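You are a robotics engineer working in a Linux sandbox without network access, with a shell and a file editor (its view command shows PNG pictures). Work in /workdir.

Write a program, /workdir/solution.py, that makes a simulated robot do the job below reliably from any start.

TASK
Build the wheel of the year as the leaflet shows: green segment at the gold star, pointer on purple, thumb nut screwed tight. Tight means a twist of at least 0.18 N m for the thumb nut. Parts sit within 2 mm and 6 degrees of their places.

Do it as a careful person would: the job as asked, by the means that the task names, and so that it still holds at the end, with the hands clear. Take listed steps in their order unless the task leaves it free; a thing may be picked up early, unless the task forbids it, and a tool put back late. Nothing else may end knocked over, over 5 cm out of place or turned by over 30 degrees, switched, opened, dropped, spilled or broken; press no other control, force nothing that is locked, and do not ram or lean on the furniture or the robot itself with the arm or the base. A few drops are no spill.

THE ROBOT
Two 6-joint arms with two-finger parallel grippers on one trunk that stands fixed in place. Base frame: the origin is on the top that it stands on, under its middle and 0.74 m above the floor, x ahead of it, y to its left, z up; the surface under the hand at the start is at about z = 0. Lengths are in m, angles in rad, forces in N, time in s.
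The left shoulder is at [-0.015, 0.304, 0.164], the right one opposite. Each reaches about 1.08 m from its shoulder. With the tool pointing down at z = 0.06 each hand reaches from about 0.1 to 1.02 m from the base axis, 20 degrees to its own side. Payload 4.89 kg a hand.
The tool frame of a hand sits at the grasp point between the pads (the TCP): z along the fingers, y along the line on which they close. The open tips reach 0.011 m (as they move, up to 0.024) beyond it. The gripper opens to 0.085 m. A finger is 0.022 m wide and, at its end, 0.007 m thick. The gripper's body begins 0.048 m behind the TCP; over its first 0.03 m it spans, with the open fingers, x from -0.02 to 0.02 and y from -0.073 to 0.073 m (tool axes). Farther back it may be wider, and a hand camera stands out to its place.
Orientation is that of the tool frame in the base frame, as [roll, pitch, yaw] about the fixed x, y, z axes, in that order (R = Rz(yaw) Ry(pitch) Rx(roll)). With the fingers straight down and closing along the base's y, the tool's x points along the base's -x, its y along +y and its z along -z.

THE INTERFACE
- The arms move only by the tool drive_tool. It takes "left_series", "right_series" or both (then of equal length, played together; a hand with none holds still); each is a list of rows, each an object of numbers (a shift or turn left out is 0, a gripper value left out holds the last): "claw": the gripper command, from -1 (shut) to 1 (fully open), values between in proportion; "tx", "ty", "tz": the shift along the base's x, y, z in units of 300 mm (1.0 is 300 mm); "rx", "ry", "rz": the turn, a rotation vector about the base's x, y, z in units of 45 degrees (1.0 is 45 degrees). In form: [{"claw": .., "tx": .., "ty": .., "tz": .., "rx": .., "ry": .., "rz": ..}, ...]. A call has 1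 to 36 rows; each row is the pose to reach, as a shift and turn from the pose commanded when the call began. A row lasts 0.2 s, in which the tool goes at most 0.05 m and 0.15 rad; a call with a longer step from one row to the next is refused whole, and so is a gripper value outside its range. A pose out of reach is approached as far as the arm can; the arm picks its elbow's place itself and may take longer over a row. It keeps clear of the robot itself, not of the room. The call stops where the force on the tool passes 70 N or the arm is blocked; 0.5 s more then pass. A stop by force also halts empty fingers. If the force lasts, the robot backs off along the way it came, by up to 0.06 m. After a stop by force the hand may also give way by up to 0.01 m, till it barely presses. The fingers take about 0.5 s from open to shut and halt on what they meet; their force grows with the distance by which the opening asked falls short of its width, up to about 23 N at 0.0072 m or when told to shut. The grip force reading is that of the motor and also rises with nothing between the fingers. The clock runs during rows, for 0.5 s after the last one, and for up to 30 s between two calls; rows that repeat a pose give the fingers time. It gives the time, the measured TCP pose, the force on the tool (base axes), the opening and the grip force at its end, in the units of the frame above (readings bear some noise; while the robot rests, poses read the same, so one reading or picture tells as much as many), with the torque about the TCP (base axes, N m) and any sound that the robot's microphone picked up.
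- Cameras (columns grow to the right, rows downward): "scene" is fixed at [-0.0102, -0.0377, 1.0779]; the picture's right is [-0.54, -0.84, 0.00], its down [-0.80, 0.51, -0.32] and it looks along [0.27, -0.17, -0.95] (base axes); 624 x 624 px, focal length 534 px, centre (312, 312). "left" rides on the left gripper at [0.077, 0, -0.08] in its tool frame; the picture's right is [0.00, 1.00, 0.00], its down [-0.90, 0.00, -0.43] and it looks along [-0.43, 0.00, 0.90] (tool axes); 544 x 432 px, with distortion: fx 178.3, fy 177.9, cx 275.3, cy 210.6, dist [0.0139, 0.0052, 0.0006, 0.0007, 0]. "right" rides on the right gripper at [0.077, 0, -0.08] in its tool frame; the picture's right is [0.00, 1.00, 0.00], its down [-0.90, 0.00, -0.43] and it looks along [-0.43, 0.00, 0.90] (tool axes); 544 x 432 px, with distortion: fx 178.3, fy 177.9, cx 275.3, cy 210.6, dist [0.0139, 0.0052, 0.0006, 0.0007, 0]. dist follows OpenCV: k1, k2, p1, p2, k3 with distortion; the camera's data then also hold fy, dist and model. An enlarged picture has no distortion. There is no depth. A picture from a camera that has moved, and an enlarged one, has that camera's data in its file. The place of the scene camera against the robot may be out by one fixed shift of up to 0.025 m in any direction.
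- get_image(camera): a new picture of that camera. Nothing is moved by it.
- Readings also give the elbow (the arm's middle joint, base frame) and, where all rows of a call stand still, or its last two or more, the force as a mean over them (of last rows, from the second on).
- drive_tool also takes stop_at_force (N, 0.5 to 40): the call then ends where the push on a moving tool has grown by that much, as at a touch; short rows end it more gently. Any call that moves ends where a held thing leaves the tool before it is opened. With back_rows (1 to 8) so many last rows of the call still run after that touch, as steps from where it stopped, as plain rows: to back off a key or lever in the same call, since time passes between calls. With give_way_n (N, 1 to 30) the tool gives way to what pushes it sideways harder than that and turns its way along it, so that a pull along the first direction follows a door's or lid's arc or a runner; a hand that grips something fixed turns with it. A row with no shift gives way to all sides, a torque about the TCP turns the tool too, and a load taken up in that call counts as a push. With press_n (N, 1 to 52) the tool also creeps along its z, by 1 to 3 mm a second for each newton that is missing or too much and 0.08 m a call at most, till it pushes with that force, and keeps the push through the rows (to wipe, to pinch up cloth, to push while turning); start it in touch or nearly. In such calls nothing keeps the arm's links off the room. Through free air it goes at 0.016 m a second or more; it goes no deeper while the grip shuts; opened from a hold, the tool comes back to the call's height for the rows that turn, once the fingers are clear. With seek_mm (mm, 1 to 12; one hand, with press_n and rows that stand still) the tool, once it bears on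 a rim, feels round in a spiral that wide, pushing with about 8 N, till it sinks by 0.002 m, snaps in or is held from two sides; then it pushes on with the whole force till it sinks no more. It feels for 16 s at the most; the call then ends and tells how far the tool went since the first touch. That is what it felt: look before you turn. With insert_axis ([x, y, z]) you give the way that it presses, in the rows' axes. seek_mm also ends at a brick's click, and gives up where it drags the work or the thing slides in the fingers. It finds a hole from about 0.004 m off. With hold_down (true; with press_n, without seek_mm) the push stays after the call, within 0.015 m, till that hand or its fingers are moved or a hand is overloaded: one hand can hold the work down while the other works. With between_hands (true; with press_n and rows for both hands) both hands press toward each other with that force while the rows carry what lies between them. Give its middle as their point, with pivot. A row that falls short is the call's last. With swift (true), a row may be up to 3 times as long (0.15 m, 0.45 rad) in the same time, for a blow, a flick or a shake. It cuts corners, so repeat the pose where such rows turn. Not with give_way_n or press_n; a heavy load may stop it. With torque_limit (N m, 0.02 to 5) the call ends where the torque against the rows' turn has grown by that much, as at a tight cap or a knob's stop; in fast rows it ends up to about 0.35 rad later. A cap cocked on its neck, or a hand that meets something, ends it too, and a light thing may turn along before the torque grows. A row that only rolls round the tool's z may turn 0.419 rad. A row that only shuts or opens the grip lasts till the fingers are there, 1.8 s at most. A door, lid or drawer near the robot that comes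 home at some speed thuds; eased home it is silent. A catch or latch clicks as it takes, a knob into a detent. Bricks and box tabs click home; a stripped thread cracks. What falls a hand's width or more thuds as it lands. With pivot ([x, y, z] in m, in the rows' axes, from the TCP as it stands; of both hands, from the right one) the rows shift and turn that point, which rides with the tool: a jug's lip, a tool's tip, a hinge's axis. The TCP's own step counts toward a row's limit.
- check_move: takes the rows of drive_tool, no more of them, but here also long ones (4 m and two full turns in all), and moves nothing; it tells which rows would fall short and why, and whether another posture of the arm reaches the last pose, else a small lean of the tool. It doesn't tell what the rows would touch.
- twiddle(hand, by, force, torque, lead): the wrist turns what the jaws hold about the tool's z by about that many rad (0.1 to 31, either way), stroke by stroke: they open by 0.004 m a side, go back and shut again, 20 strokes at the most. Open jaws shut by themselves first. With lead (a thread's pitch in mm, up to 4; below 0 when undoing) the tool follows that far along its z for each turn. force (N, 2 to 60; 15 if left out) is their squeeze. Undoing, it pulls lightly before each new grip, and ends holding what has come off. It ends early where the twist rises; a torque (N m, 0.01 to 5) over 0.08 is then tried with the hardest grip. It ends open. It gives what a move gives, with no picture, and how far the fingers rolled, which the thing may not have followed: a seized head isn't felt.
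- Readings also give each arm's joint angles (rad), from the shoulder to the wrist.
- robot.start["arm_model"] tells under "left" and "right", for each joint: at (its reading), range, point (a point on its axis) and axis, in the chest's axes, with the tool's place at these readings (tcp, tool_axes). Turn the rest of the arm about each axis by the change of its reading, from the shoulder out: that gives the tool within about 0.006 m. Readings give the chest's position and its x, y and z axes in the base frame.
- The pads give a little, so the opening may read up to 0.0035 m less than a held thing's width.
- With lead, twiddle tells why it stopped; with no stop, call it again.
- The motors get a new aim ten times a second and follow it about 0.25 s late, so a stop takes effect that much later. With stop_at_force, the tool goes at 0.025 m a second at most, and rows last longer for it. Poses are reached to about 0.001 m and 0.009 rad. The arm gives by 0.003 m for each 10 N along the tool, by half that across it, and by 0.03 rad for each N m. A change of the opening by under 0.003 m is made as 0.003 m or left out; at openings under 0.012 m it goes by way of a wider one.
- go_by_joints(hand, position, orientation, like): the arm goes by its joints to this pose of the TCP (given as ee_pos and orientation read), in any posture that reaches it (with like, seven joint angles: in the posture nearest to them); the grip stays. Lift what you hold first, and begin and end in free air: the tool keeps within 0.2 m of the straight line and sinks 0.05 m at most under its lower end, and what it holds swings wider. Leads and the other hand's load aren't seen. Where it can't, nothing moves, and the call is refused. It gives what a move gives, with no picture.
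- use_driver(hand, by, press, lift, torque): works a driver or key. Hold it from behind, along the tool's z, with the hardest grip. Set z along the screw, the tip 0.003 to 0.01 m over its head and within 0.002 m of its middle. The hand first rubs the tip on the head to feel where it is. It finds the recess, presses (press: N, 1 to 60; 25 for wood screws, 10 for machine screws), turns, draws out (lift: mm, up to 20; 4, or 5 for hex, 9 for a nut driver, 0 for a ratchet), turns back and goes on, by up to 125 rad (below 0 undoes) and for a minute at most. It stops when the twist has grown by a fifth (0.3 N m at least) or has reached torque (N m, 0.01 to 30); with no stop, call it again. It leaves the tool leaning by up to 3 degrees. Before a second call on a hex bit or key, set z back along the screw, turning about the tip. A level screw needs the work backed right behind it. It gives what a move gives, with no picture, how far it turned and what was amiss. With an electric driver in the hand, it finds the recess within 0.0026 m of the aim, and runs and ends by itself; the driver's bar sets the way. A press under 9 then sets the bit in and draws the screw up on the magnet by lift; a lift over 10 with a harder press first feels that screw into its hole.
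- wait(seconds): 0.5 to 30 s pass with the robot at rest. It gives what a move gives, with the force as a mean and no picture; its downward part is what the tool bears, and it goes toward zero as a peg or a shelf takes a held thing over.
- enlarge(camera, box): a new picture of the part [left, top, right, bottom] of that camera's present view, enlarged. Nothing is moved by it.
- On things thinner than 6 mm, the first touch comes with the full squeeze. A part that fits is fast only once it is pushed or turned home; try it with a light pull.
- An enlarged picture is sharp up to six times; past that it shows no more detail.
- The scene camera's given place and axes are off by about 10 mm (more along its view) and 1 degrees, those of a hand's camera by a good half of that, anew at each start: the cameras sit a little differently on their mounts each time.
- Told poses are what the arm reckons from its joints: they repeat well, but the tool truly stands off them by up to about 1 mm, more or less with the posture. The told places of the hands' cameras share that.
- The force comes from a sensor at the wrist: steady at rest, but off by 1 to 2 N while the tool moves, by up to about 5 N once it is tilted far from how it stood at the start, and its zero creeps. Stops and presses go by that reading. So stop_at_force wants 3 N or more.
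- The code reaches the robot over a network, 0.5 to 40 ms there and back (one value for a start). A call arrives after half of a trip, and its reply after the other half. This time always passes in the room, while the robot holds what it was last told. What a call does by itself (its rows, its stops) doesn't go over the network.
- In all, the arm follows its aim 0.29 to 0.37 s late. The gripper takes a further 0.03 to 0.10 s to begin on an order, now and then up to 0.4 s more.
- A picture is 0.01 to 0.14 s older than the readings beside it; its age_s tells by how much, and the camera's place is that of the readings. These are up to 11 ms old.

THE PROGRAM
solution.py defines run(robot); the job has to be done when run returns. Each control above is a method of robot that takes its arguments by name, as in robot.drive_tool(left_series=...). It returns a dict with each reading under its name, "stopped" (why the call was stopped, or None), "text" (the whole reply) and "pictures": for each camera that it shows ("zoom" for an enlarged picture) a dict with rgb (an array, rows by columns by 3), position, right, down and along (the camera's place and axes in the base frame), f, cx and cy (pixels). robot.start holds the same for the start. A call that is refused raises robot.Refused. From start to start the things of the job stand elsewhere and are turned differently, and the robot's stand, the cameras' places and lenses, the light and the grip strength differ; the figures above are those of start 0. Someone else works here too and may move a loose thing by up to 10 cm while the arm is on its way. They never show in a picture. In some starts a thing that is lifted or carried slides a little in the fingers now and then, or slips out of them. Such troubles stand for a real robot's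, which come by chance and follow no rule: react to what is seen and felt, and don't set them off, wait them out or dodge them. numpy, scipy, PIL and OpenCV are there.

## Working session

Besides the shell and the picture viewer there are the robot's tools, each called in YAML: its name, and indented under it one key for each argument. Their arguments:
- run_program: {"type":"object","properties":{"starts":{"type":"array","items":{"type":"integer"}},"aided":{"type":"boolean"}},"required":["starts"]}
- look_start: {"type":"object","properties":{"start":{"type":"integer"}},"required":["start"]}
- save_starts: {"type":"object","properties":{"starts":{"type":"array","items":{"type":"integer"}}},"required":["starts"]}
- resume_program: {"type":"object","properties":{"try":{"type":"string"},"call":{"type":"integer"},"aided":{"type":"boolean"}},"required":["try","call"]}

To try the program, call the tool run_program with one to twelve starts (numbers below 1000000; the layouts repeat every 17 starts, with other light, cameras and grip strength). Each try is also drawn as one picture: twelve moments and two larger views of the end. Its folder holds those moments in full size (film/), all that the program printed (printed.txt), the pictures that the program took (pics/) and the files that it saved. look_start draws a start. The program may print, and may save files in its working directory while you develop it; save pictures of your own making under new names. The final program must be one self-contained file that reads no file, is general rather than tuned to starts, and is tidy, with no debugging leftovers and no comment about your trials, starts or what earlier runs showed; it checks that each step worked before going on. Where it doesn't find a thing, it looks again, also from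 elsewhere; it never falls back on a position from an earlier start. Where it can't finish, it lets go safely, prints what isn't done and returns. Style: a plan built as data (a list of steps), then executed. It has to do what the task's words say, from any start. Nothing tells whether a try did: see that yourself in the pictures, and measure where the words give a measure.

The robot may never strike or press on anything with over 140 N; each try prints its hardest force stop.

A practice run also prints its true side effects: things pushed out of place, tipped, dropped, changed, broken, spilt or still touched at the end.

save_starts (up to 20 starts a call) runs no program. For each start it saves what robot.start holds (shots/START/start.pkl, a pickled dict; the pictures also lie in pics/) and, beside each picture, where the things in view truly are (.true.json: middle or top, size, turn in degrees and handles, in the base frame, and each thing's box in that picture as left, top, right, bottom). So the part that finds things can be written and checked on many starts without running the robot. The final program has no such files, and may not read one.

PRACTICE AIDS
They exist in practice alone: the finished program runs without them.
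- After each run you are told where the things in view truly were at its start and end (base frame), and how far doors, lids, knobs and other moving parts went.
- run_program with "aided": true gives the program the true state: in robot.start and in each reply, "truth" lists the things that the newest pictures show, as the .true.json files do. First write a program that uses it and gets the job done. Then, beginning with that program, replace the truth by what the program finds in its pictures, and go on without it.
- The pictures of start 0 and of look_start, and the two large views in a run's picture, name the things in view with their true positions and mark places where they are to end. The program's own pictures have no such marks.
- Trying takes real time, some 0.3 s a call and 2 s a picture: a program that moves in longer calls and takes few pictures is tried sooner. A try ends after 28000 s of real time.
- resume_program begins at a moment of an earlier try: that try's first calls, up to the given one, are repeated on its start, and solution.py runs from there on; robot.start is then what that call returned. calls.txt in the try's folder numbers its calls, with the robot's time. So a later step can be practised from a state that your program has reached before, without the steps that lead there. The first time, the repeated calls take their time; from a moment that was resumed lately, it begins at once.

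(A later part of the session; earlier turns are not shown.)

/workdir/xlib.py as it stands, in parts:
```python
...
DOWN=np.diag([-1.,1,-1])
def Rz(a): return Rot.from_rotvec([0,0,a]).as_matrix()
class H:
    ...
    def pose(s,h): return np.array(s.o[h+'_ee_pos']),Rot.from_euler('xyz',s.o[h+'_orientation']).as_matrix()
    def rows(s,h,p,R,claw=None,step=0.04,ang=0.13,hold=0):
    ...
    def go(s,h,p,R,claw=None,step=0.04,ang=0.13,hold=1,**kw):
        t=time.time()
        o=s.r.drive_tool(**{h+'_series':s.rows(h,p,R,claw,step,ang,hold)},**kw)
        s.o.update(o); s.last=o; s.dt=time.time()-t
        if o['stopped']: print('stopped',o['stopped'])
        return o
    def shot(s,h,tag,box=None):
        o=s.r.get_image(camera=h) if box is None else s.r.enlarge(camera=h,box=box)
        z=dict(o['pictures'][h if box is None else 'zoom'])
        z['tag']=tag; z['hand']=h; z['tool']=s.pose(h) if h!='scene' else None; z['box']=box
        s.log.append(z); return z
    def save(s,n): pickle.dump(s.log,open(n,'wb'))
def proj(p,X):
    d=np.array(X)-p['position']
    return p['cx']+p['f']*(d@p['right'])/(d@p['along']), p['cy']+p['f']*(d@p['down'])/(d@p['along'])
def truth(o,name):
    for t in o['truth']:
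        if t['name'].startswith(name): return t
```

```bash
cd /workdir; cat xlib.py > solution.py; cat >> solution.py <<'E'
def run(robot):
    s=H(robot)
    T=robot.start
    D=np.array(truth(T,'slate')['centre']); D[2]=0.015
    p,R=s.pose('left'); o=s.go('left',p+[0,0,0.06],R)
    o=s.go('left',[0.42,0.55,0.36],DOWN)
    s.go('right',[0.40,-0.35,0.33],DOWN)
    def zoom(h,X,r,tag):
        p,R=s.pose(h)
        z=dict(position=p+R@[0.077,0.003,-0.0805],right=R@[0,1,0],down=R@[-.902,0,-.431],along=R@[-.431,0,.902],f=178.3,cx=275.3,cy=210.6)
        u,v=proj(z,X); rr=r*z['f']/((np.array(X)-z['position'])@z['along'])
        b=[int(max(0,u-rr*1.25)),int(max(0,v-rr)),int(min(544,u+rr*1.25)),int(min(432,v+rr))]
        z=s.shot(h,tag,b)
    def look(X,yaw,off,h,r,tag):
        R=Rz(yaw)@DOWN
        p=np.array(X)+[0,0,h]-R@np.array([off,0,0])
        s.go('right',p,R,hold=2); zoom('right',X,r,tag)
    for yaw,off,h in [(0,0.02,0.12),(1.5,0.02,0.1),(2.6,0.0,0.08),(0,0,0.07)]:
        look(D,yaw,off,h,0.15,'disc')
        zoom('right',D+[0,0,0.025],0.035,'hub')
    for yaw,off,h in [(0,0.05,0.07),(1.5,0.0,0.06)]:
        look(D+[0.088,0,0],yaw,off,h,0.05,'pegs')
    for n,r in (('pointer',0.05),('thumb',0.03),('samhain',0.05)):
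        X=np.array(truth(T,n)['centre']); 
        p,R=s.pose('right'); s.go('right',[p[0],p[1],0.15],R)
        s.go('right',[X[0],X[1],0.15],DOWN)
        for yaw,off,h in [(0,0.05,0.06),(1.3,0.0,0.06),(-1.2,0.0,0.06)]:
            look(X,yaw,off,h,r,n)
    t=truth(T,'samhain'); X=np.array(t['centre']); R=Rz(np.radians(t['yaw']))@DOWN
    s.go('right',X+[0,0,0.06],R,claw=0.7,hold=2); print(s.o['right_width'])
    s.go('right',[X[0],X[1],0.024],R,step=0.02,hold=2); s.shot('right','pre')
    o=s.go('right',[X[0],X[1],0.024],R,claw=-1,hold=3); print(o['right_width'],o['right_grasp_force'],o['right_wrist_force'],o['right_ee_pos'])
    o=s.go('right',[X[0],X[1],0.07],R,step=0.02,hold=2); print(o['right_width'],o['right_grasp_force'],o['right_wrist_force']); print(truth(o,'samhain'))
    s.shot('right','held'); zoom('right',[X[0],X[1],0.06],0.06,'held')
    a=np.radians(truth(T,'slate')['yaw']+45); R=Rz(a)@DOWN
    P=D+Rz(a)@[0,0.077,0]
    s.go('right',[P[0],P[1],0.09],R,hold=2)
    o=s.go('right',[P[0],P[1],0.062],R,hold=2); print(truth(o,'samhain'))
    s.shot('right','held'); zoom('right',[P[0],P[1],0.045],0.07,'held'); zoom('right',[P[0],P[1],0.045],0.13,'held')
    s.save('ex2.pkl')
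E
```

```text
(no output)
```

run_program:
  starts: [0]
  aided: true

```text
start 0: the program ran to its end; ended at 75 s after 55 calls; force stops 0; side effects: none; picture: runs/006_start0/film.png
truly, at the start (base frame, m): slate disc middle [0.279, -0.092, 0.027], turned -94.0 degrees; yule segment middle [0.084, -0.174, 0.008], turned -53.0 degrees; imbolc segment middle [0.246, 0.211, 0.008], turned -122.0 degrees; ostara segment middle [0.348, -0.44, 0.008], turned -168.0 degrees; beltane segment middle [0.123, 0.101, 0.008], turned -79.0 degrees; litha segment middle [0.335, 0.099, 0.008], turned -87.0 degrees; lammas segment middle [0.203, -0.441, 0.008], turned -1.0 degrees; mabon segment middle [0.129, 0.217, 0.008], turned 12.0 degrees; samhain segment middle [0.243, -0.291, 0.008], turned -75.0 degrees; pointer middle [0.432, 0.107, 0.005], turned -132.0 degrees; thumb nut middle [0.387, -0.317, 0.009], turned -50.0 degrees; leaflet middle [0.619, -0.031, 0.133], turned -82.0 degrees; glitter jar middle [0.46, -0.65, 0.026], turned -90.0 degrees; pigment bottle middle [0.4, -0.72, 0.061], turned -90.0 degrees; pigment bottle middle [0.32, -0.7, 0.061], turned -98.0 degrees
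truly, at the end (base frame, m): slate disc middle [0.279, -0.092, 0.027], turned -94.0 degrees; yule segment middle [0.084, -0.174, 0.008], turned -53.0 degrees; imbolc segment middle [0.246, 0.211, 0.008], turned -122.0 degrees; ostara segment middle [0.348, -0.44, 0.008], turned -168.0 degrees; beltane segment middle [0.123, 0.101, 0.008], turned -79.0 degrees; litha segment middle [0.335, 0.099, 0.008], turned -87.0 degrees; lammas segment middle [0.203, -0.441, 0.008], turned -1.0 degrees; mabon segment middle [0.129, 0.217, 0.008], turned 12.0 degrees; samhain segment middle [0.281, -0.382, 0.008], turned -75.0 degrees; pointer middle [0.432, 0.107, 0.005], turned -132.0 degrees; thumb nut middle [0.387, -0.317, 0.009], turned -50.0 degrees; leaflet middle [0.619, -0.031, 0.133], turned -82.0 degrees; journal middle [0.34, 0.491, 0.009], turned -101.0 degrees
0.0718
0.0 17.9 [-0.5, 1.0, -0.1] [0.2434, -0.2909, 0.0677]
0.0 17.1 [-0.3, 0.4, 0.1]
{'name': 'samhain segment', 'centre': [0.281, -0.382, 0.008], 'size': [0.077, 0.05, 0.016], 'yaw': -75.0, 'tilt': 0, 'foot_top_z': [0.0, 0.016]}
{'name': 'samhain segment', 'centre': [0.281, -0.382, 0.008], 'size': [0.077, 0.05, 0.016], 'yaw': -75.0, 'tilt': 0, 'foot_top_z': [0.0, 0.016]}
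```

```bash
cd /workdir; tail -18 runs/006_start0/calls.txt | cut -c1-150; python3 -c "
import cv2,pickle,numpy as np
L=pickle.load(open('runs/006_start0/ex2.pkl','rb'))
print([(i,z['tag'],np.round(z['tool'][0],3).tolist()) for i,z in enumerate(L)][16:])
a=[cv2.resize(z['rgb'],(544,435)) for z in L]
sel=[1,3,5,8,9,10,11,13,14,16,19,20]
a=[a[i] for i in sel]
cv2.imwrite('view/a.png',np.vstack([np.hstack(a[i:i+3]) for i in (0,3,6,9)])[:,:,::-1])
"
```

```text
38 60.6 s drive_tool
39 60.6 s enlarge
40 63.8 s drive_tool
41 63.8 s enlarge
42 66.2 s drive_tool
43 66.2 s enlarge
44 67.6 s drive_tool
45 68.4 s drive_tool
46 68.4 s get_image
47 69.8 s drive_tool
48 70.6 s drive_tool
49 70.6 s get_image
50 70.6 s enlarge
51 73.4 s drive_tool
52 74.6 s drive_tool
53 74.6 s get_image
54 74.6 s enlarge
55 74.6 s enlarge
[(16, 'samhain', [0.292, -0.291, 0.068]), (17, 'samhain', [0.244, -0.291, 0.068]), (18, 'samhain', [0.243, -0.291, 0.068]), (19, 'pre', [0.243, -0.291, 0.068]), (20, 'held', [0.243, -0.291, 0.068]), (21, 'held', [0.243, -0.291, 0.068]), (22, 'held', [0.337, -0.041, 0.062]), (23, 'held', [0.337, -0.041, 0.062]), (24, 'held', [0.337, -0.041, 0.062])]
```

View /workdir/view/a.png

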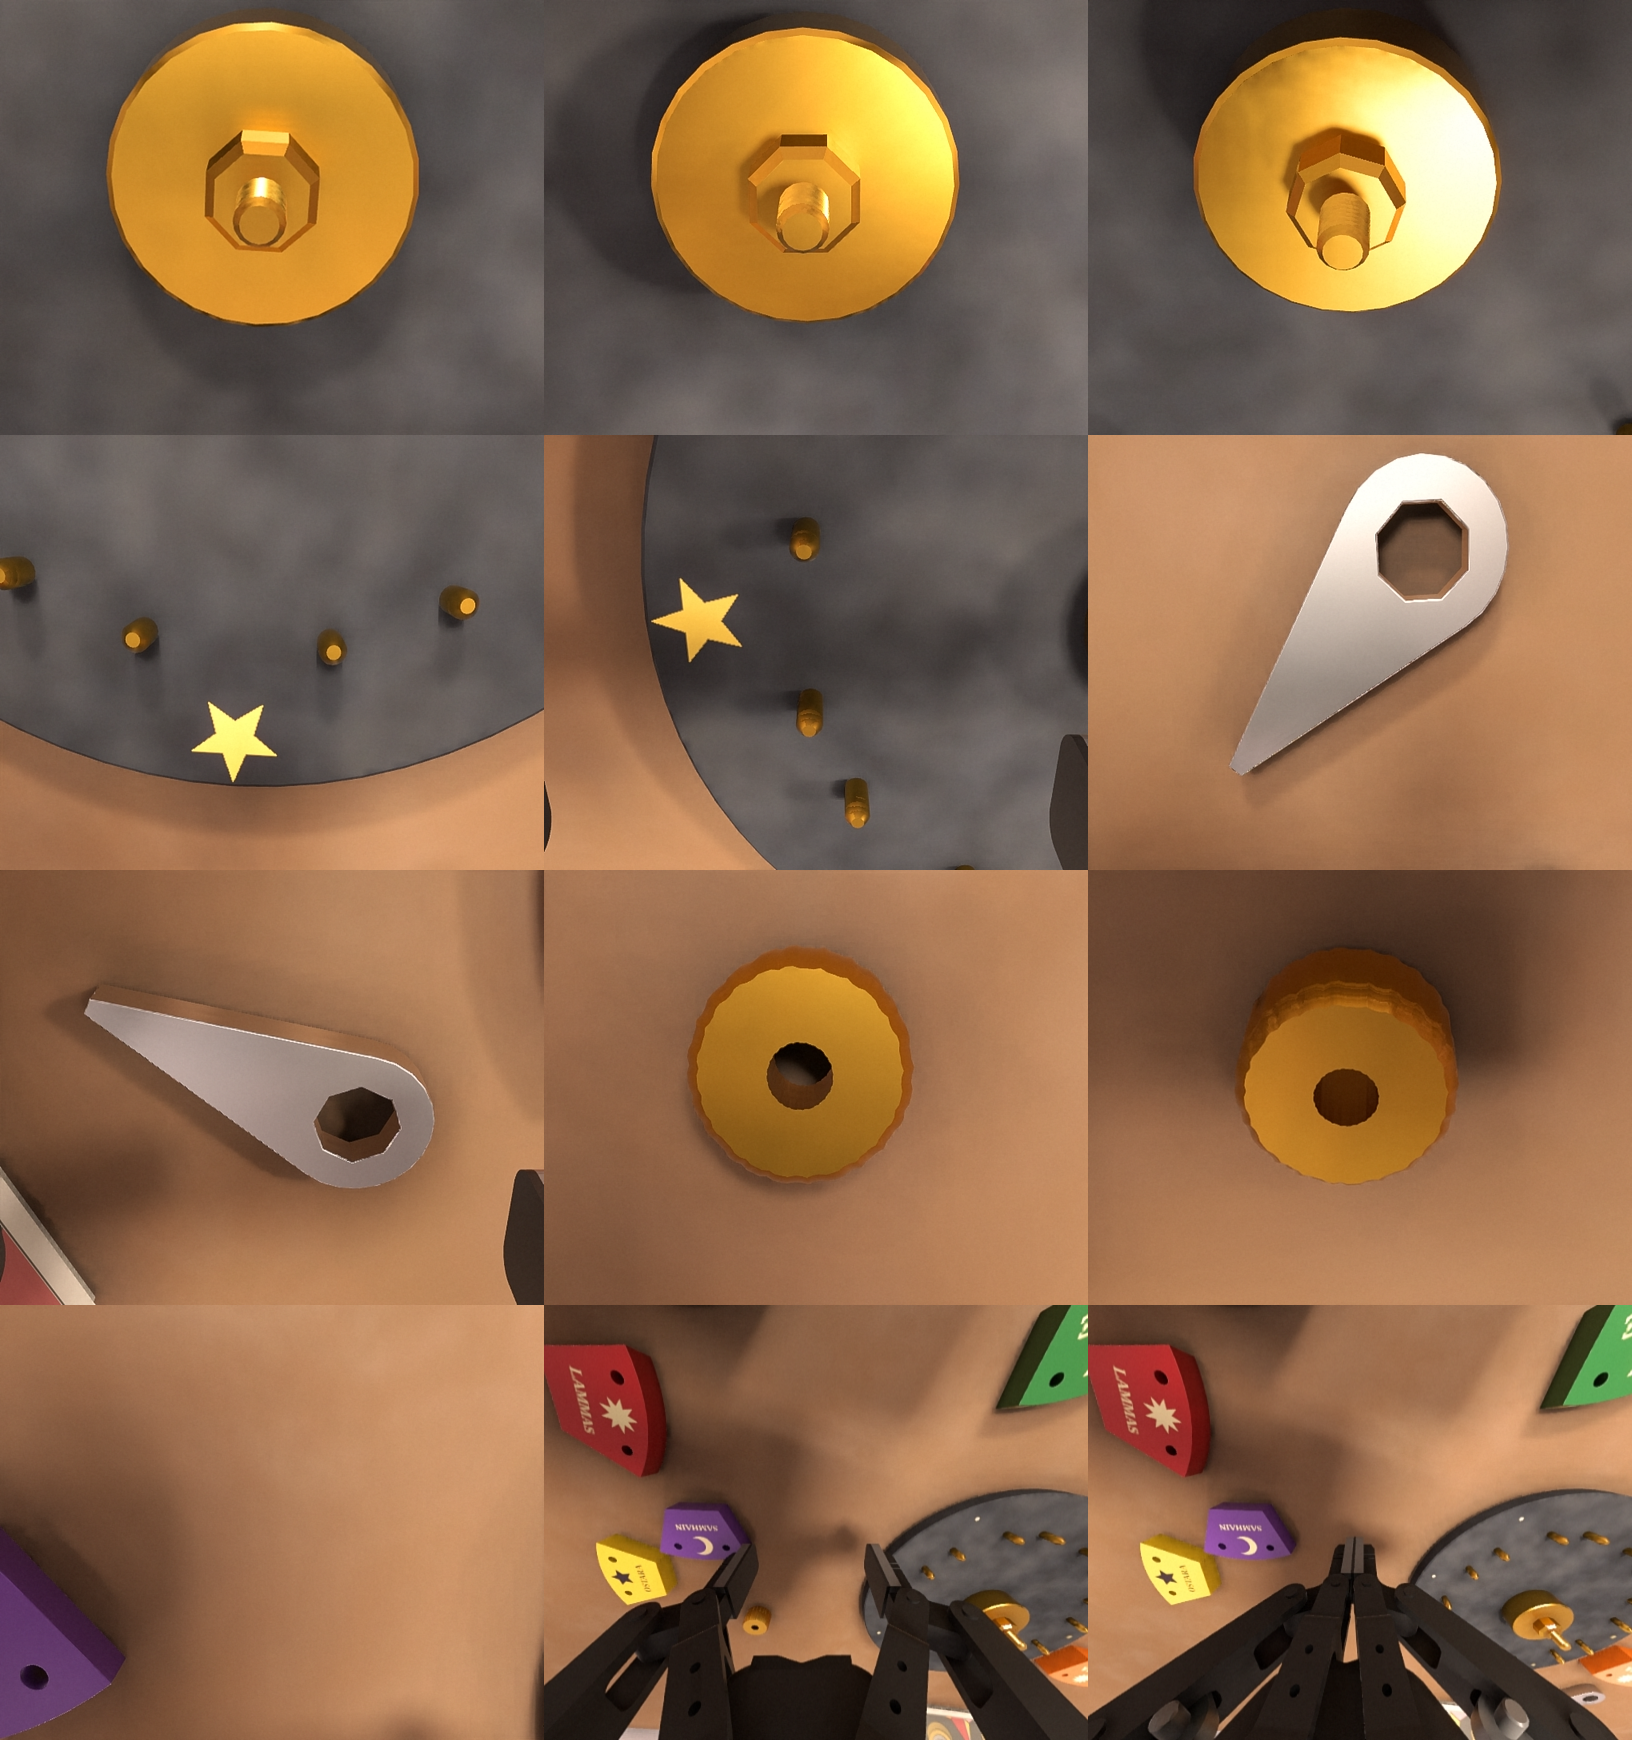

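```bash
cd /workdir; cat > meas.py <<'E'
import cv2,pickle,numpy as np
from scipy.spatial.transform import Rotation as Rot
from scipy.optimize import least_squares
from scipy.ndimage import map_coordinates, gaussian_filter1d
np.set_printoptions(precision=3,suppress=True,linewidth=150)
L1=[z for z in pickle.load(open('runs/005_start0/ex1.pkl','rb')) if z['box'] is not None]
L=pickle.load(open('runs/006_start0/ex2.pkl','rb'))
X=pickle.load(open('cal1.pkl','rb')); d0=X[:6]
def cam(z,d=d0):
    Rc=np.c_[z['right'],z['down'],z['along']]
    return Rc@Rot.from_rotvec(d[3:6]).as_matrix(), z['position']+Rc@d[:3]
def pr(z,P,d=d0):
    R,C=cam(z,d); q=(P-C)@R
    return q[...,:2]/q[...,2:]*z['f']+[z['cx']-.5,z['cy']-.5]
def rect(z,c,h,yaw,half,res=0.0002):
    g=np.arange(-half,half,res); xx,yy=np.meshgrid(g,-g)
    P=np.stack([c[0]+xx*np.cos(yaw)-yy*np.sin(yaw),c[1]+xx*np.sin(yaw)+yy*np.cos(yaw),np.full_like(xx,h)],-1)
    uv=pr(z,P).astype(np.float32)
    return cv2.remap(z['rgb'],uv[...,0],uv[...,1],cv2.INTER_CUBIC)
def edges(z,P,Tn,reach,d=d0):
    uv=pr(z,P,d); t=pr(z,P+Tn*1e-4,d)-uv; t/=np.linalg.norm(t,axis=1)[:,None]; n=np.c_[t[:,1],-t[:,0]]
    s=np.arange(-reach-2,reach+2.01,0.25); q=uv[:,None]+s[None,:,None]*n[:,None]
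    im=cv2.remap(z['rgb'].astype(np.float32),q[...,0].astype(np.float32),q[...,1].astype(np.float32),cv2.INTER_LINEAR)
    g=np.linalg.norm(gaussian_filter1d(im,3,axis=1,order=1),axis=2)[:,8:-8]; s=s[8:-8]
    k=(g*np.exp(-0.5*(s/reach)**2)).argmax(1)
    ok=(k>0)&(k<len(s)-1)&(g.max(1)>0.8)&(uv>reach+3).all(1)&(uv<[541-reach,432-reach]).all(1)
    return uv+s[k,None]*n,n,ok
def fit(model,x0,Z,reaches=(6,4,3,2),show=None):
    x=np.array(x0,float)
    for r in reaches:
        P,T=model(x); E=[edges(z,P,T,r) for z in Z]
        def res(x):
            P,_=model(x); return np.concatenate([((pr(z,P)-e)*n).sum(1)[ok] for z,(e,n,ok) in zip(Z,E)])
        x=least_squares(res,x,loss='cauchy',f_scale=0.5,x_scale=1e-3).x
    print(x*1000,'med',np.median(abs(res(x))),len(res(x)))
    return x
def circ(c,r,h,n=60):
    a=np.arange(n)*2*np.pi/n
    return np.c_[c[0]+r*np.cos(a),c[1]+r*np.sin(a),np.full(n,h)],np.c_[-np.sin(a),np.cos(a),0*a]
def poly(V,h,n=8):
    V=np.array(V);P=[];T=[]
    for a,b in zip(V,np.roll(V,-1,0)):
        for t in np.linspace(.15,.85,n): P.append([*(a+t*(b-a)),h]);T.append([*((b-a)/np.linalg.norm(b-a)),0])
    return np.array(P),np.array(T)
def ngon(c,ap,h,yaw,n=8):
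    a=yaw+(np.arange(n)+.5)*2*np.pi/n; r=ap/np.cos(np.pi/n)
    return poly(np.c_[c[0]+r*np.cos(a),c[1]+r*np.sin(a)],h)
def cat(*a): return np.vstack([x[0] for x in a]),np.vstack([x[1] for x in a])
if __name__=='__main__':
    c=X[6:8]; yaw=X[9]
    print('rim'); fit(lambda x:circ(x,x[2],x[3]),[*c,.125,.0155],L1+L[0:8:2])
    hub=L[1:8:2]
    ims=[rect(z,c,h,yaw,0.03,0.00015) for h in (0.0345,0.043,0.054) for z in hub]
    cv2.imwrite('view/a.png',np.vstack([np.hstack(ims[i:i+4]) for i in (0,4,8)])[:,:,::-1])
    print('hub'); fit(lambda x:circ(x,x[2],x[3]),[*c,.025,.0345],hub)
    print('oct top'); fit(lambda x:ngon(x,x[2],x[3],x[4]),[*c,.008,.043,yaw],hub,(3,2,2))
    print('stud top'); fit(lambda x:circ(x,x[2],x[3]),[*c,.003,.054],hub,(3,2,2))
    def pegs(x):
        return cat(*[circ(c+x[0]*np.array([np.cos(a),np.sin(a)]),x[2],x[3],12) for k in range(8) for s in (-1,1) for a in [yaw+k*np.pi/4+s*x[1]]])
    print('pegs'); x=fit(pegs,[.09,.235,.0015,.03],L[8:10]+L[0:8:2],(5,3,2,2)); print(x[0]*np.cos(x[1]),x[0]*np.sin(x[1]),np.degrees(x[1]))
E
python3 meas.py
```

```text
rim
[279.093 -91.305 124.978  14.948] med 0.2371361407845035 533
hub
[278.927 -91.287  24.862  33.241] med 0.6260029149797507 232
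oct top
[279.168 -91.101   7.769  42.88  -62.351] med 0.550102539017021 181
stud top
[278.948 -91.354   3.01   54.408] med 0.42867705573421777 217
pegs
[ 90.475 234.185   1.574  28.865] med 0.2500746446998728 807
0.08800570503668846 0.020994789546797427 13.417786927433063
```

View /workdir/view/a.png

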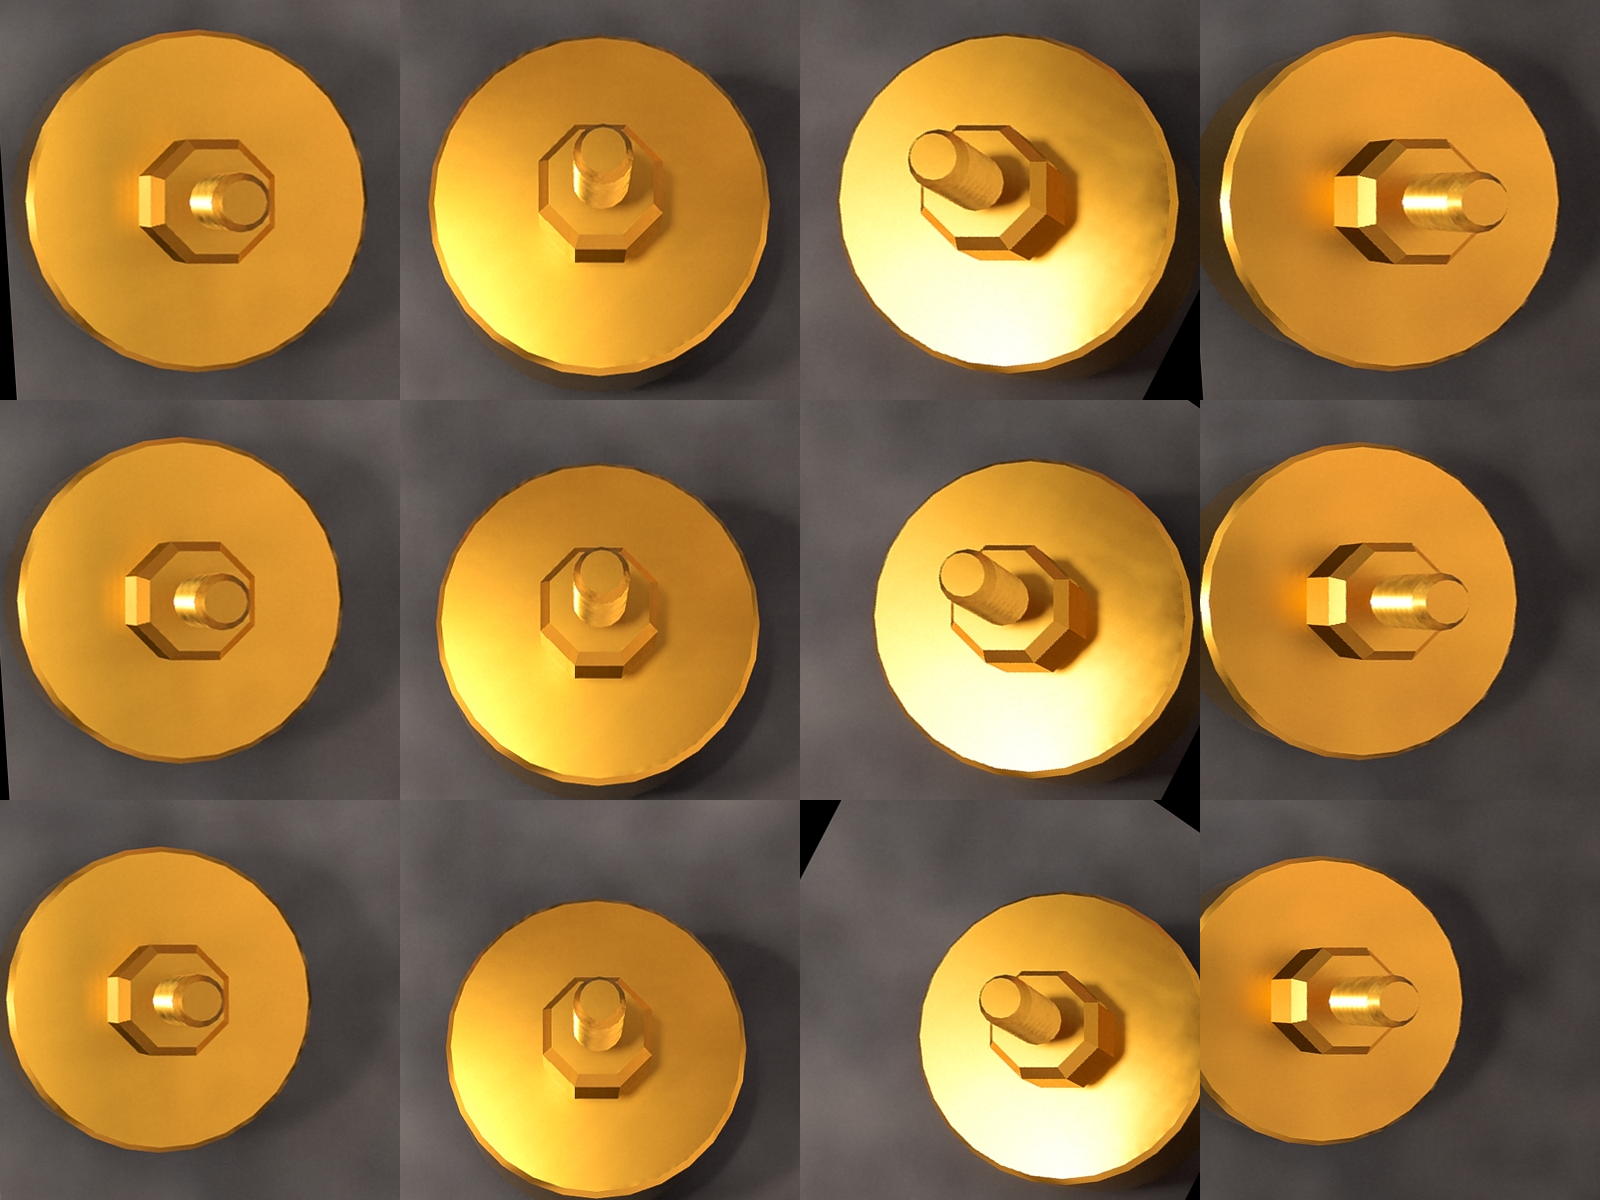

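```bash
cd /workdir; cat > kin.py <<'E'
class Kin:
    J=[0,1,3,4,5,6]
    def __init__(s,m,chest):
        s.at=np.array(m['at'])[s.J]; s.pt=np.array(m['point'])[s.J]+chest; s.ax=np.array(m['axis'])[s.J]
        s.rng=np.array(m['range'])[s.J]
        s.tcp=np.array(m['tcp'])+chest; s.R=np.array(m['tool_axes']).T
    def fk(s,q):
        R=np.eye(3);t=np.zeros(3);P=[];A=[]
        for i in range(6):
            P.append(R@s.pt[i]+t);A.append(R@s.ax[i])
            Ri=Rot.from_rotvec(s.ax[i]*(q[i]-s.at[i])).as_matrix()
            t=R@(s.pt[i]-Ri@s.pt[i])+t;R=R@Ri
        return R@s.tcp+t,R@s.R,np.array(P),np.array(A)
    def ik(s,p,R,q):
        q=np.array(q,float)
        for _ in range(60):
            p0,R0,P,A=s.fk(q); e=np.r_[p-p0,Rot.from_matrix(R@R0.T).as_rotvec()]
            if np.linalg.norm(e)<1e-4: return q
            J=np.vstack([np.cross(A,p0-P).T,A.T]); dq=J.T@np.linalg.solve(J@J.T+1e-5*np.eye(6),e)
            q+=dq*min(1,0.3/abs(dq).max())
        return None
def polar_pose(h,heading,along,z,roll=0):
    # heading: positive = toward the other arm
    sg=-1 if h=='left' else 1
    a=sg*heading
    return np.array([0.06,-sg*0.42,0])+Rz(a)@[along,sg*0.134,z], Rz(a+roll)@DOWN
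def path_rows(s,h,poses):
    p0,R0=s.pose(h); rows=[]; prev=np.zeros(3)
    for p,R in poses:
        w=Rot.from_matrix(R@R0.T).as_rotvec(); n=np.linalg.norm(w)
        if n>1e-6:
            alt=w*(1-2*np.pi/n)
            if np.linalg.norm(alt-prev)<np.linalg.norm(w-prev): w=alt
        prev=w; a=(p-p0)/0.3; b=w/(np.pi/4)
        rows.append({k:float(v) for k,v in zip(('tx','ty','tz','rx','ry','rz'),[*a,*b])})
    return rows
def drive(s,h,poses,**kw):
    o=s.r.drive_tool(**{h+'_series':path_rows(s,h,poses)},**kw); s.o.update(o); return o
def extra(o): return [l for l in o['text'].split('\n') if not l.startswith(('left_','right_','t:','chest','left joints','right joints'))]
def park(s,h,back=False):
    W=[(0.6,0.3,0.36),(1.0,0.22,0.36),(2.3,0.22,0.36),(2.8,0.36,0.36)]
    if back: W=W[::-1]
    else: s.go(h,*polar_pose(h,*W[0]))
    P=[]
    for a,b in zip(W,W[1:]):
        n=int(np.ceil(max(abs(b[0]-a[0])/0.12,abs(b[1]-a[1])/0.02)))
        P+=[polar_pose(h,*(np.array(a)+(np.array(b)-a)*i/n)) for i in range(1,n+1)]
    o=drive(s,h,P); print(h,o[h+'_ee_pos'],P[-1][0].round(3),o[h+'_joint angles'],extra(o),o['t'])
E
python3 - <<'E'
import json
P=[]
for s in range(17):
    T={}
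    for c in ['scene','left','right']:
        for t in json.load(open(f'/workdir/shots/{s}/pics/000_{c}.true.json'))['things']: T[t['name']]=t
    for n,t in T.items():
        if 'segment' in n or 'slate' in n: P.append((s,n.split()[0],t['centre'][0],t['centre'][1],t['yaw']))
open('/workdir/parts.py','w').write('PARTS='+repr(P)+'\n')
print(len(P))
E
cat xlib.py kin.py parts.py > solution.py; cat >> solution.py <<'E'
def run(robot):
    s=H(robot)
    for h in ('left','right'):
        p,R=s.pose(h); s.go(h,[p[0],p[1],0.36],R,claw=0.5)
    park(s,'left'); park(s,'right')
    s.shot('left','room'); s.shot('right','room'); s.shot('scene','room')
    out=[]
    for h in ('left','right'):
        park(s,h,True)
        sg=-1 if h=='left' else 1
        s.go(h,*polar_pose(h,0.8,0.45,0.2))
        B=np.array([0.06,-sg*0.42]); 
        def test(x,y,z,yaw,lean=0):
            d=np.array([x,y])-B; r=np.linalg.norm(d)
            if r<0.14: return 'near'
            head=np.arctan2(d[1],d[0])-sg*np.arcsin(0.134/r)
            roll=(yaw-head+np.pi)%(2*np.pi)-np.pi
            R0=s.pose(h)[1]; a0=sg*0.8; a1=head+roll
            P=[(np.array([x,y,0.15])*f+(1-f)*s.pose(h)[0],Rz(a0+(a1-a0)*f)@DOWN) for f in (0.33,0.66,1)]
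            R=Rz(yaw)@Rot.from_rotvec([0,lean,0]).as_matrix()@DOWN
            P+=[(np.array([x,y,0.15]),R),(np.array([x,y,z]),R)]
            o=robot.check_move(**{h+'_series':path_rows(s,h,P)})
            return o['text']
        for st,n,x,y,yaw in PARTS:
            if n=='slate':
                if st in (15,1,13):
                    for k in (3,4,5):
                        a=np.radians(yaw+45*k); P=np.array([x,y,0])+Rz(a)@[0,0.077,0]
                        for f in (0,1): out.append((h,st,'slot%d'%k,P[0].round(3),P[1].round(3),np.degrees(a),f,0,test(P[0],P[1],0.039,a+f*np.pi)))
                continue
            d=[np.hypot(x-0.06,y-0.42),np.hypot(x-0.06,y+0.42),np.hypot(x,y)+0.1]
            if min(d)>0.3: continue
            for f in (0,1): out.append((h,st,n,x,y,yaw,f,0,test(x,y,0.023,np.radians(yaw)+f*np.pi)))
        park(s,h)
    pickle.dump(out,open('feas.pkl','wb')); s.save('room.pkl')
E
```

```text
143
```

run_program:
  starts: [6]

```text
start 6: the program ran to its end; ended at 50 s after 339 calls; force stops 0; side effects: none; picture: runs/007_start6/film.png
truly, at the start (base frame, m): slate disc middle [0.314, 0.083, 0.027], turned -83.0 degrees; yule segment middle [0.128, -0.148, 0.008], turned 161.0 degrees; imbolc segment middle [0.447, 0.456, 0.008], turned -52.0 degrees; ostara segment middle [0.517, -0.149, 0.008], turned 2.0 degrees; litha segment middle [0.306, 0.292, 0.008], turned -73.0 degrees; lammas segment middle [0.133, -0.291, 0.008], turned -68.0 degrees; mabon segment middle [0.213, 0.389, 0.008], turned 20.0 degrees; samhain segment middle [0.272, -0.144, 0.008], turned 100.0 degrees; pointer middle [0.463, 0.338, 0.005], turned -174.0 degrees; thumb nut middle [0.442, -0.119, 0.009], turned -83.0 degrees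; leaflet middle [0.665, 0.141, 0.133], turned -83.0 degrees; glitter jar middle [0.51, -0.45, 0.026], turned -90.0 degrees
truly, at the end (base frame, m): slate disc middle [0.314, 0.083, 0.027], turned -83.0 degrees; yule segment middle [0.128, -0.148, 0.008], turned 161.0 degrees; imbolc segment middle [0.447, 0.456, 0.008], turned -52.0 degrees; ostara segment middle [0.517, -0.149, 0.008], turned 2.0 degrees; beltane segment middle [0.115, 0.26, 0.008], turned 51.0 degrees; samhain segment middle [0.272, -0.144, 0.008], turned 100.0 degrees; pointer middle [0.463, 0.338, 0.005], turned -174.0 degrees; thumb nut middle [0.442, -0.119, 0.009], turned -83.0 degrees
left [-0.3243, 0.4258, 0.3601] [-0.324  0.426  0.36 ] [2.801, -0.311, 0.0, 1.796, 1.485, 1.573, 0.003] [] 10.5
right [-0.324, -0.4257, 0.3598] [-0.324 -0.426  0.36 ] [2.803, -0.311, 0.0, 1.796, 1.485, 1.576, 0.002] [] 18.3
left [0.2324, 0.14, 0.3599] [0.232 0.14  0.36 ] [0.6, -0.456, 0.0, 1.881, 1.424, 1.573, 0.002] [] 23.4
left [-0.3236, 0.4261, 0.3605] [-0.324  0.426  0.36 ] [2.8, -0.312, 0.0, 1.796, 1.482, 1.569, 0.002] [] 34.3
right [0.2316, -0.1398, 0.3607] [ 0.232 -0.14   0.36 ] [0.599, -0.454, 0.0, 1.878, 1.419, 1.569, -0.003] [] 39.4
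right [-0.3239, -0.4252, 0.3601] [-0.324 -0.426  0.36 ] [2.803, -0.311, 0.0, 1.796, 1.484, 1.578, 0.007] [] 50.3
```

```bash
cd /workdir; python3 - <<'E'
import pickle,re,numpy as np,cv2
from collections import defaultdict,Counter
o=pickle.load(open('runs/007_start6/feas.pkl','rb'))
print(Counter(x[-1][:45] for x in o).most_common(3))
D=defaultdict(dict)
def short(t):
    if t=='near': return 'near'
    if 'fall short' not in t: return 'OK'
    m=re.search(r'row (\d): (.*?); short by ([\d.]+) m and ([\d.]+)',t)
    w=m.group(2); w='body' if 'body' in w else 'oth' if 'other arm' in w else 'self' if 'itself' in w else w[:14]
    return f"{m.group(1)}{w}{float(m.group(3))*1000:.0f}"
for h,st,n,x,y,yaw,f,l,t in o: D[(st,n,x,y,round(yaw))][h[0]+str(f)]=short(t)
for k,v in D.items():
    st,n,x,y,yaw=k
    if sum(a=='OK' for a in v.values())<2 or 'slot' in n and sum(a=='OK' for a in v.values())<4: print(st,n[:6],x,y,yaw,'d %.3f %.3f %.3f'%(np.hypot(x-.06,y-.42),np.hypot(x-.06,y+.42),np.hypot(x,y)),' '.join(v.values()))
print(len(D))
print('own ok:',sorted(round(np.hypot(k[2]-.06,abs(k[3])-.42),3) for k,v in D.items() if 'OK' in [v[('l' if k[3]>0 else 'r')+f] for f in '01'])[:14])
print('own no:',sorted(round(np.hypot(k[2]-.06,abs(k[3])-.42),3) for k,v in D.items() if 'OK' not in [v[('l' if k[3]>0 else 'r')+f] for f in '01'])[-14:])
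L=pickle.load(open('runs/007_start6/room.pkl','rb'))
cv2.imwrite('view/a.png',np.hstack([cv2.resize(z['rgb'],(int(z['rgb'].shape[1]*432/z['rgb'].shape[0]),432)) for z in L])[:,:,::-1])
E
```

```text
[('every row is in reach', 209), ('right hand would fall short: row 5 (row 5: th', 36), ('left hand would fall short: row 5 (row 5: the', 32)]
0 lammas 0.203 -0.441 -1 d 0.873 0.145 0.485 3oth8 3body10 3body102 3body134
2 lammas 0.235 -0.453 106 d 0.890 0.178 0.510 3body10 3body9 3body107 3body62
3 mabon 0.171 0.355 94 d 0.129 0.783 0.394 near near 5oth120 5oth120
5 ostara 0.233 -0.527 82 d 0.963 0.203 0.576 3body83 3body82 3body175 3body133
7 lammas 0.177 -0.338 30 d 0.767 0.143 0.382 5oth115 OK 3body47 3body65
7 mabon 0.139 0.298 6 d 0.145 0.722 0.329 3body39 3body22 5body64 5body64
8 lammas 0.151 -0.31 -78 d 0.736 0.143 0.345 5body30 5body30 3body59 3body62
8 mabon 0.191 0.43 -11 d 0.131 0.860 0.471 near near 3oth33 5body126
11 mabon 0.173 0.364 17 d 0.126 0.792 0.403 near near 5oth69 5body69
13 mabon 0.019 0.284 -138 d 0.142 0.705 0.285 3body87 3body84 5oth78 OK
15 lammas 0.019 -0.29 173 d 0.711 0.136 0.291 5oth126 5oth124 near near
15 mabon 0.027 0.292 -25 d 0.132 0.713 0.293 near near 3oth8 3oth8
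16 lammas 0.217 -0.444 -100 d 0.878 0.159 0.494 3body7 3body8 3body98 3body125
83
own ok: [np.float64(0.25), np.float64(0.255), np.float64(0.262), np.float64(0.264), np.float64(0.268), np.float64(0.269), np.float64(0.273), np.float64(0.274), np.float64(0.274), np.float64(0.277), np.float64(0.28), np.float64(0.28), np.float64(0.28), np.float64(0.28)]
own no: [np.float64(0.223), np.float64(0.224), np.float64(0.227), np.float64(0.227), np.float64(0.23), np.float64(0.23), np.float64(0.232), np.float64(0.233), np.float64(0.235), np.float64(0.238), np.float64(0.242), np.float64(0.245), np.float64(0.247), np.float64(0.247)]
```

View /workdir/view/a.png

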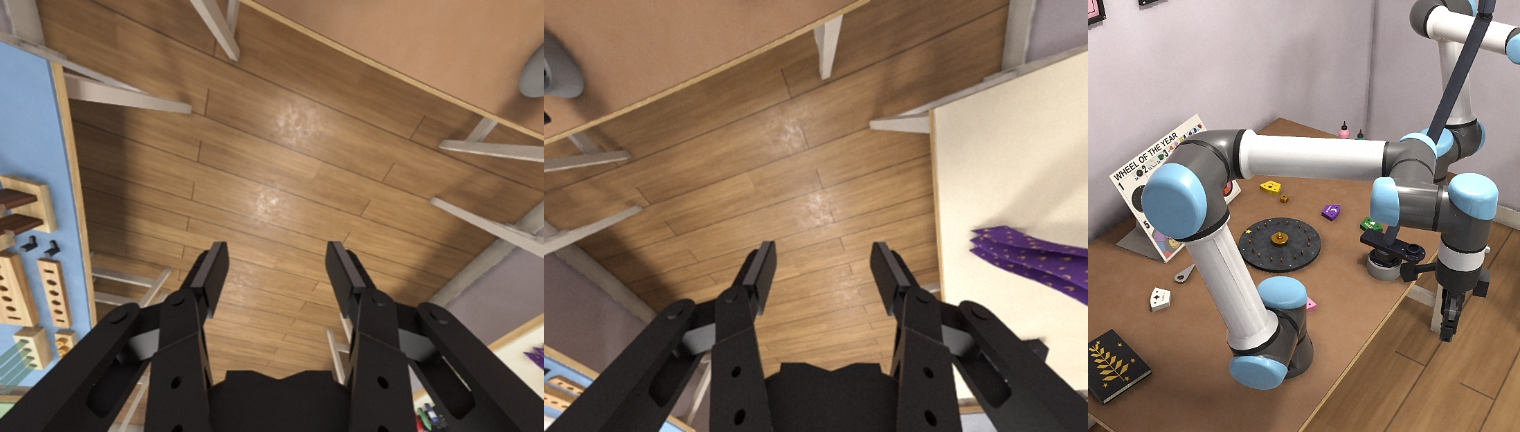

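```bash
cd /workdir; cat > meas2.py <<'E'
from meas import *
import json
ims=[rect(L[i],(0.432,0.1075),0.0105,np.radians(-132),0.05,0.0002) for i in (10,11,12)]
def ld(f):
    z={k:np.array(v) if isinstance(v,list) else v for k,v in json.load(open(f+'.json')).items()}; z['rgb']=cv2.imread(f+'.png')[:,:,::-1].copy(); return z
import meas
z=ld('runs/004_start1/pics/003_zoom')
g=np.arange(-.05,.05,.0002); xx,yy=np.meshgrid(g,-g); yaw=np.radians(78)
def r2(z,c,yaw):
    P=np.stack([c[0]+xx*np.cos(yaw)-yy*np.sin(yaw),c[1]+xx*np.sin(yaw)+yy*np.cos(yaw),np.full_like(xx,.016)],-1)
    uv=pr(z,P,np.zeros(6)).astype(np.float32); return cv2.remap(z['rgb'],uv[...,0],uv[...,1],cv2.INTER_CUBIC)
ims+=[r2(z,(.301,.171),yaw),r2(ld('runs/004_start1/pics/004_zoom'),(.31,-.288),np.radians(-87)),rect(L[13],(0.387,-0.317),0.0175,0,0.05)]
cv2.imwrite('view/a.png',np.vstack([np.hstack(ims[:3]),np.hstack(ims[3:])])[:,:,::-1])
E
python3 meas2.py
```

```text
(no output)
```

View /workdir/view/a.png

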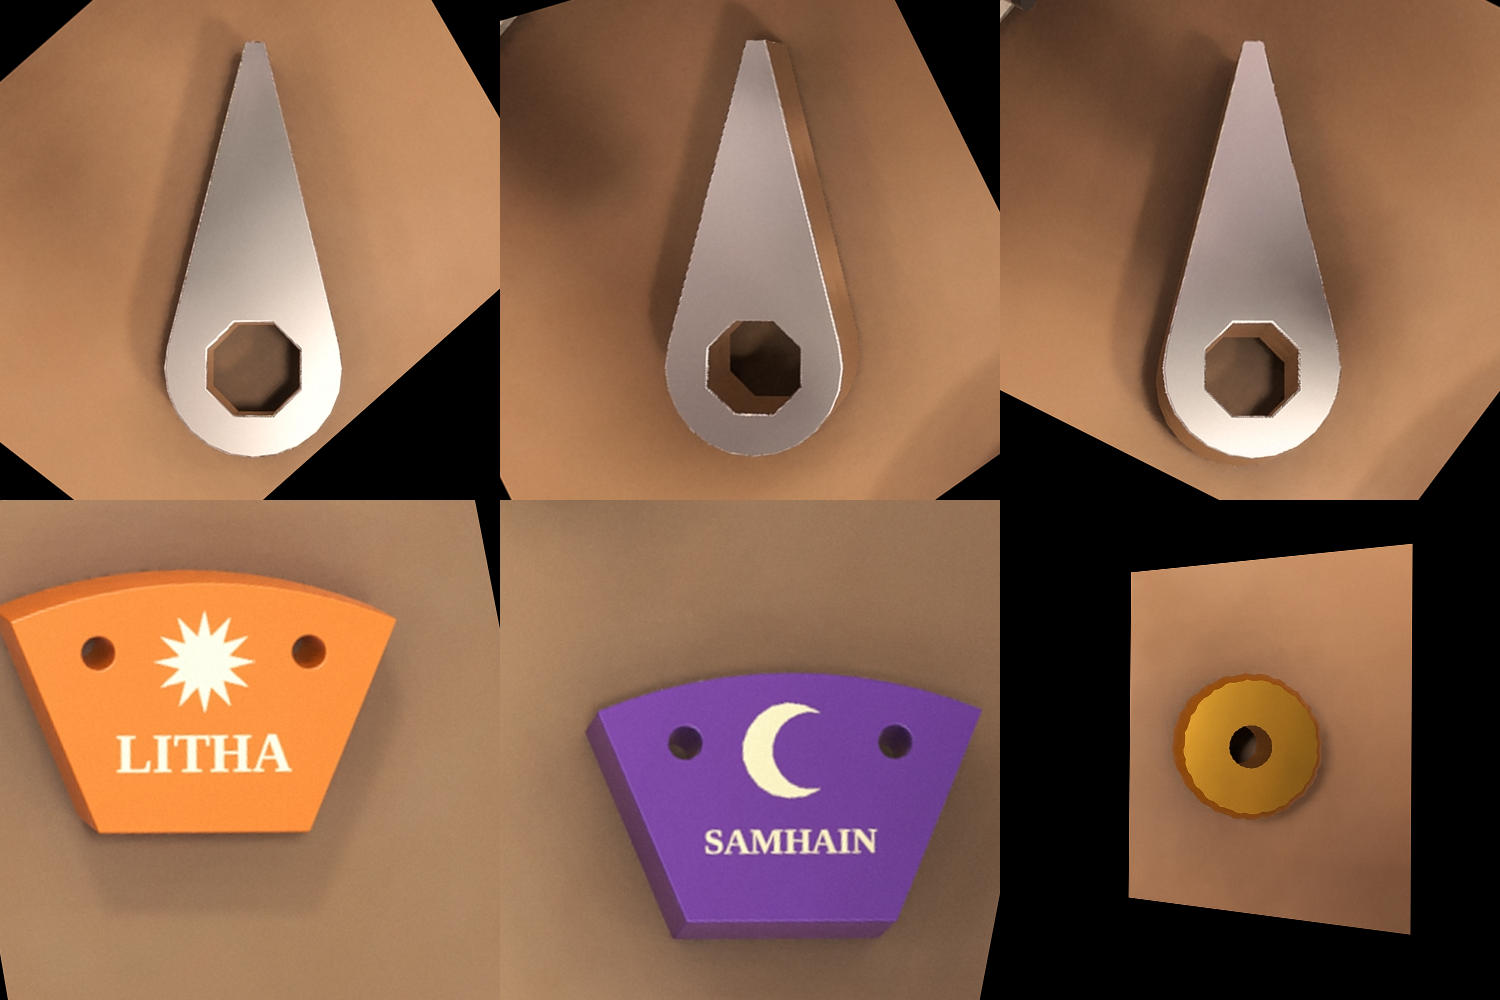

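```bash
cd /workdir; cat xlib.py kin.py > solution.py; cat >> solution.py <<'E'
def run(robot):
    s=H(robot); T=robot.start
    def rep(h,tag):
        o=s.o; print(tag,o[h+'_ee_pos'],o[h+'_wrist_force'],o[h+'_torque'],o[h+'_width'],o[h+'_grasp_force'],o['t'],o['stopped'],extra(o))
    def tr(n):
        t=truth(s.o,n); print('  ',n,t and (t['centre'],t['yaw'],t['tilt'],t['foot_top_z'])); return t
    def rel(h,d,n=1,claw=None,hold=0,**kw):
        rows=[dict(tx=d[0]/.3*min(i,n)/n,ty=d[1]/.3*min(i,n)/n,tz=d[2]/.3*min(i,n)/n,**({} if claw is None else {'claw':claw})) for i in range(1,n+1+hold)]
        o=robot.drive_tool(**{h+'_series':rows},**kw); s.o.update(o)
    def pics(h,tag):
        s.shot(h,tag); s.shot(h,tag,[175,130,375,290]); s.shot(h,tag,[95,40,455,328])
    for h in ('left','right'):
        p,R=s.pose(h); s.go(h,[p[0],p[1],0.36],R,claw=0.6); s.go(h,[0.4,p[1]/abs(p[1])*0.5,0.36],R)
    t=truth(T,'slate'); D=np.array([*t['centre'][:2],0]); Y=np.radians(t['yaw'])
    for h in ('left','right'):
        for yaw,z,tilt in [(0,0.17,0),(1.2,0.12,0),(-1.2,0.15,0)]:
            R=Rz(yaw)@DOWN; s.go(h,D+[0,0,z]-R@[0.03,0,0],R); s.shot(h,'cal',[95,40,455,328])
        s.go(h,[0.4,0.5 if h=='left' else -0.5,0.3],DOWN)
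    def pick(h,n,off,z,flip=0,yaw=None):
        for i in range(2):
            t=truth(s.o,n) or truth(T,n); a=np.radians(t['yaw']) if yaw is None else yaw; X=np.array([*t['centre'][:2],0])+Rz(a)@[0,off,0]; R=Rz(a+flip)@DOWN
            s.go(h,X+[0,0,0.1],R,claw=0.6); s.go(h,X+[0,0,0.1],R); s.shot(h,'over '+n,[150,90,400,290]); s.o['truth']=robot.get_image(camera=h)['truth']
        s.go(h,X+[0,0,z],R,step=0.025); rep(h,'down')
        rel(h,[0,0,0],claw=-1,hold=3); rep(h,'shut')
        rel(h,[0,0,0.05],2,hold=1); rep(h,'lift'); pics(h,'held '+n); tr(n)
    def over(h,P,R,z):
        p,_=s.pose(h); s.go(h,[p[0],p[1],0.1],s.pose(h)[1]); s.go(h,P+[0,0,0.1],R); s.go(h,P+[0,0,z],R,step=0.02); s.go(h,P+[0,0,z],R); rep(h,'over')
    h='right'
    for n,k in (('samhain',1),('ostara',0)):
        pick(h,n,0,0.023)
        a=Y+k*np.pi/4; P=D+Rz(a)@[0,0.077,0]; over(h,P,Rz(a)@DOWN,0.06); pics(h,'hover '+n); tr(n)
        rel(h,[0,0,-0.026],6,stop_at_force=6); rep(h,'touch'); tr(n)
        rel(h,[0,0,0],hold=3,press_n=20,seek_mm=3); rep(h,'seek'); tr(n)
        rel(h,[0,0,0],claw=0.45,hold=2); rep(h,'open')
        rel(h,[0,0,0.05],2); pics(h,'placed '+n); tr(n); tr('slate')
    s.go(h,[0.4,-0.5,0.2],DOWN)
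    h='left'
    pick(h,'pointer',-0.024,0.025)
    over(h,D,Rz(Y+np.pi/4)@DOWN,0.085); pics(h,'hover pointer'); tr('pointer')
    rel(h,[0,0,-0.032],8,stop_at_force=6); rep(h,'touch'); tr('pointer')
    rel(h,[0,0,0],hold=3,press_n=15,seek_mm=3); rep(h,'seek'); tr('pointer')
    rel(h,[0,0,0],claw=0.2,hold=2); rel(h,[0,0,0.05],2); pics(h,'placed pointer'); tr('pointer')
    s.go(h,[0.4,0.5,0.2],DOWN)
    h='right'
    pick(h,'thumb',0,0.026,yaw=0)
    over(h,D,DOWN,0.088); pics(h,'hover nut'); tr('thumb')
    rel(h,[0,0,-0.02],6,stop_at_force=4); rep(h,'touch'); tr('thumb'); pics(h,'on stud')
    for i in range(3):
        o=robot.twiddle(hand=h,by=12.0,force=15,torque=0.25,lead=1.25); s.o.update(o); rep(h,'twiddle'); pics(h,'tw'); tr('thumb')
    rel(h,[0,0,0.05],2); pics(h,'end'); tr('slate')
    s.save('ex3.pkl')
E
```

```text
(no output)
```

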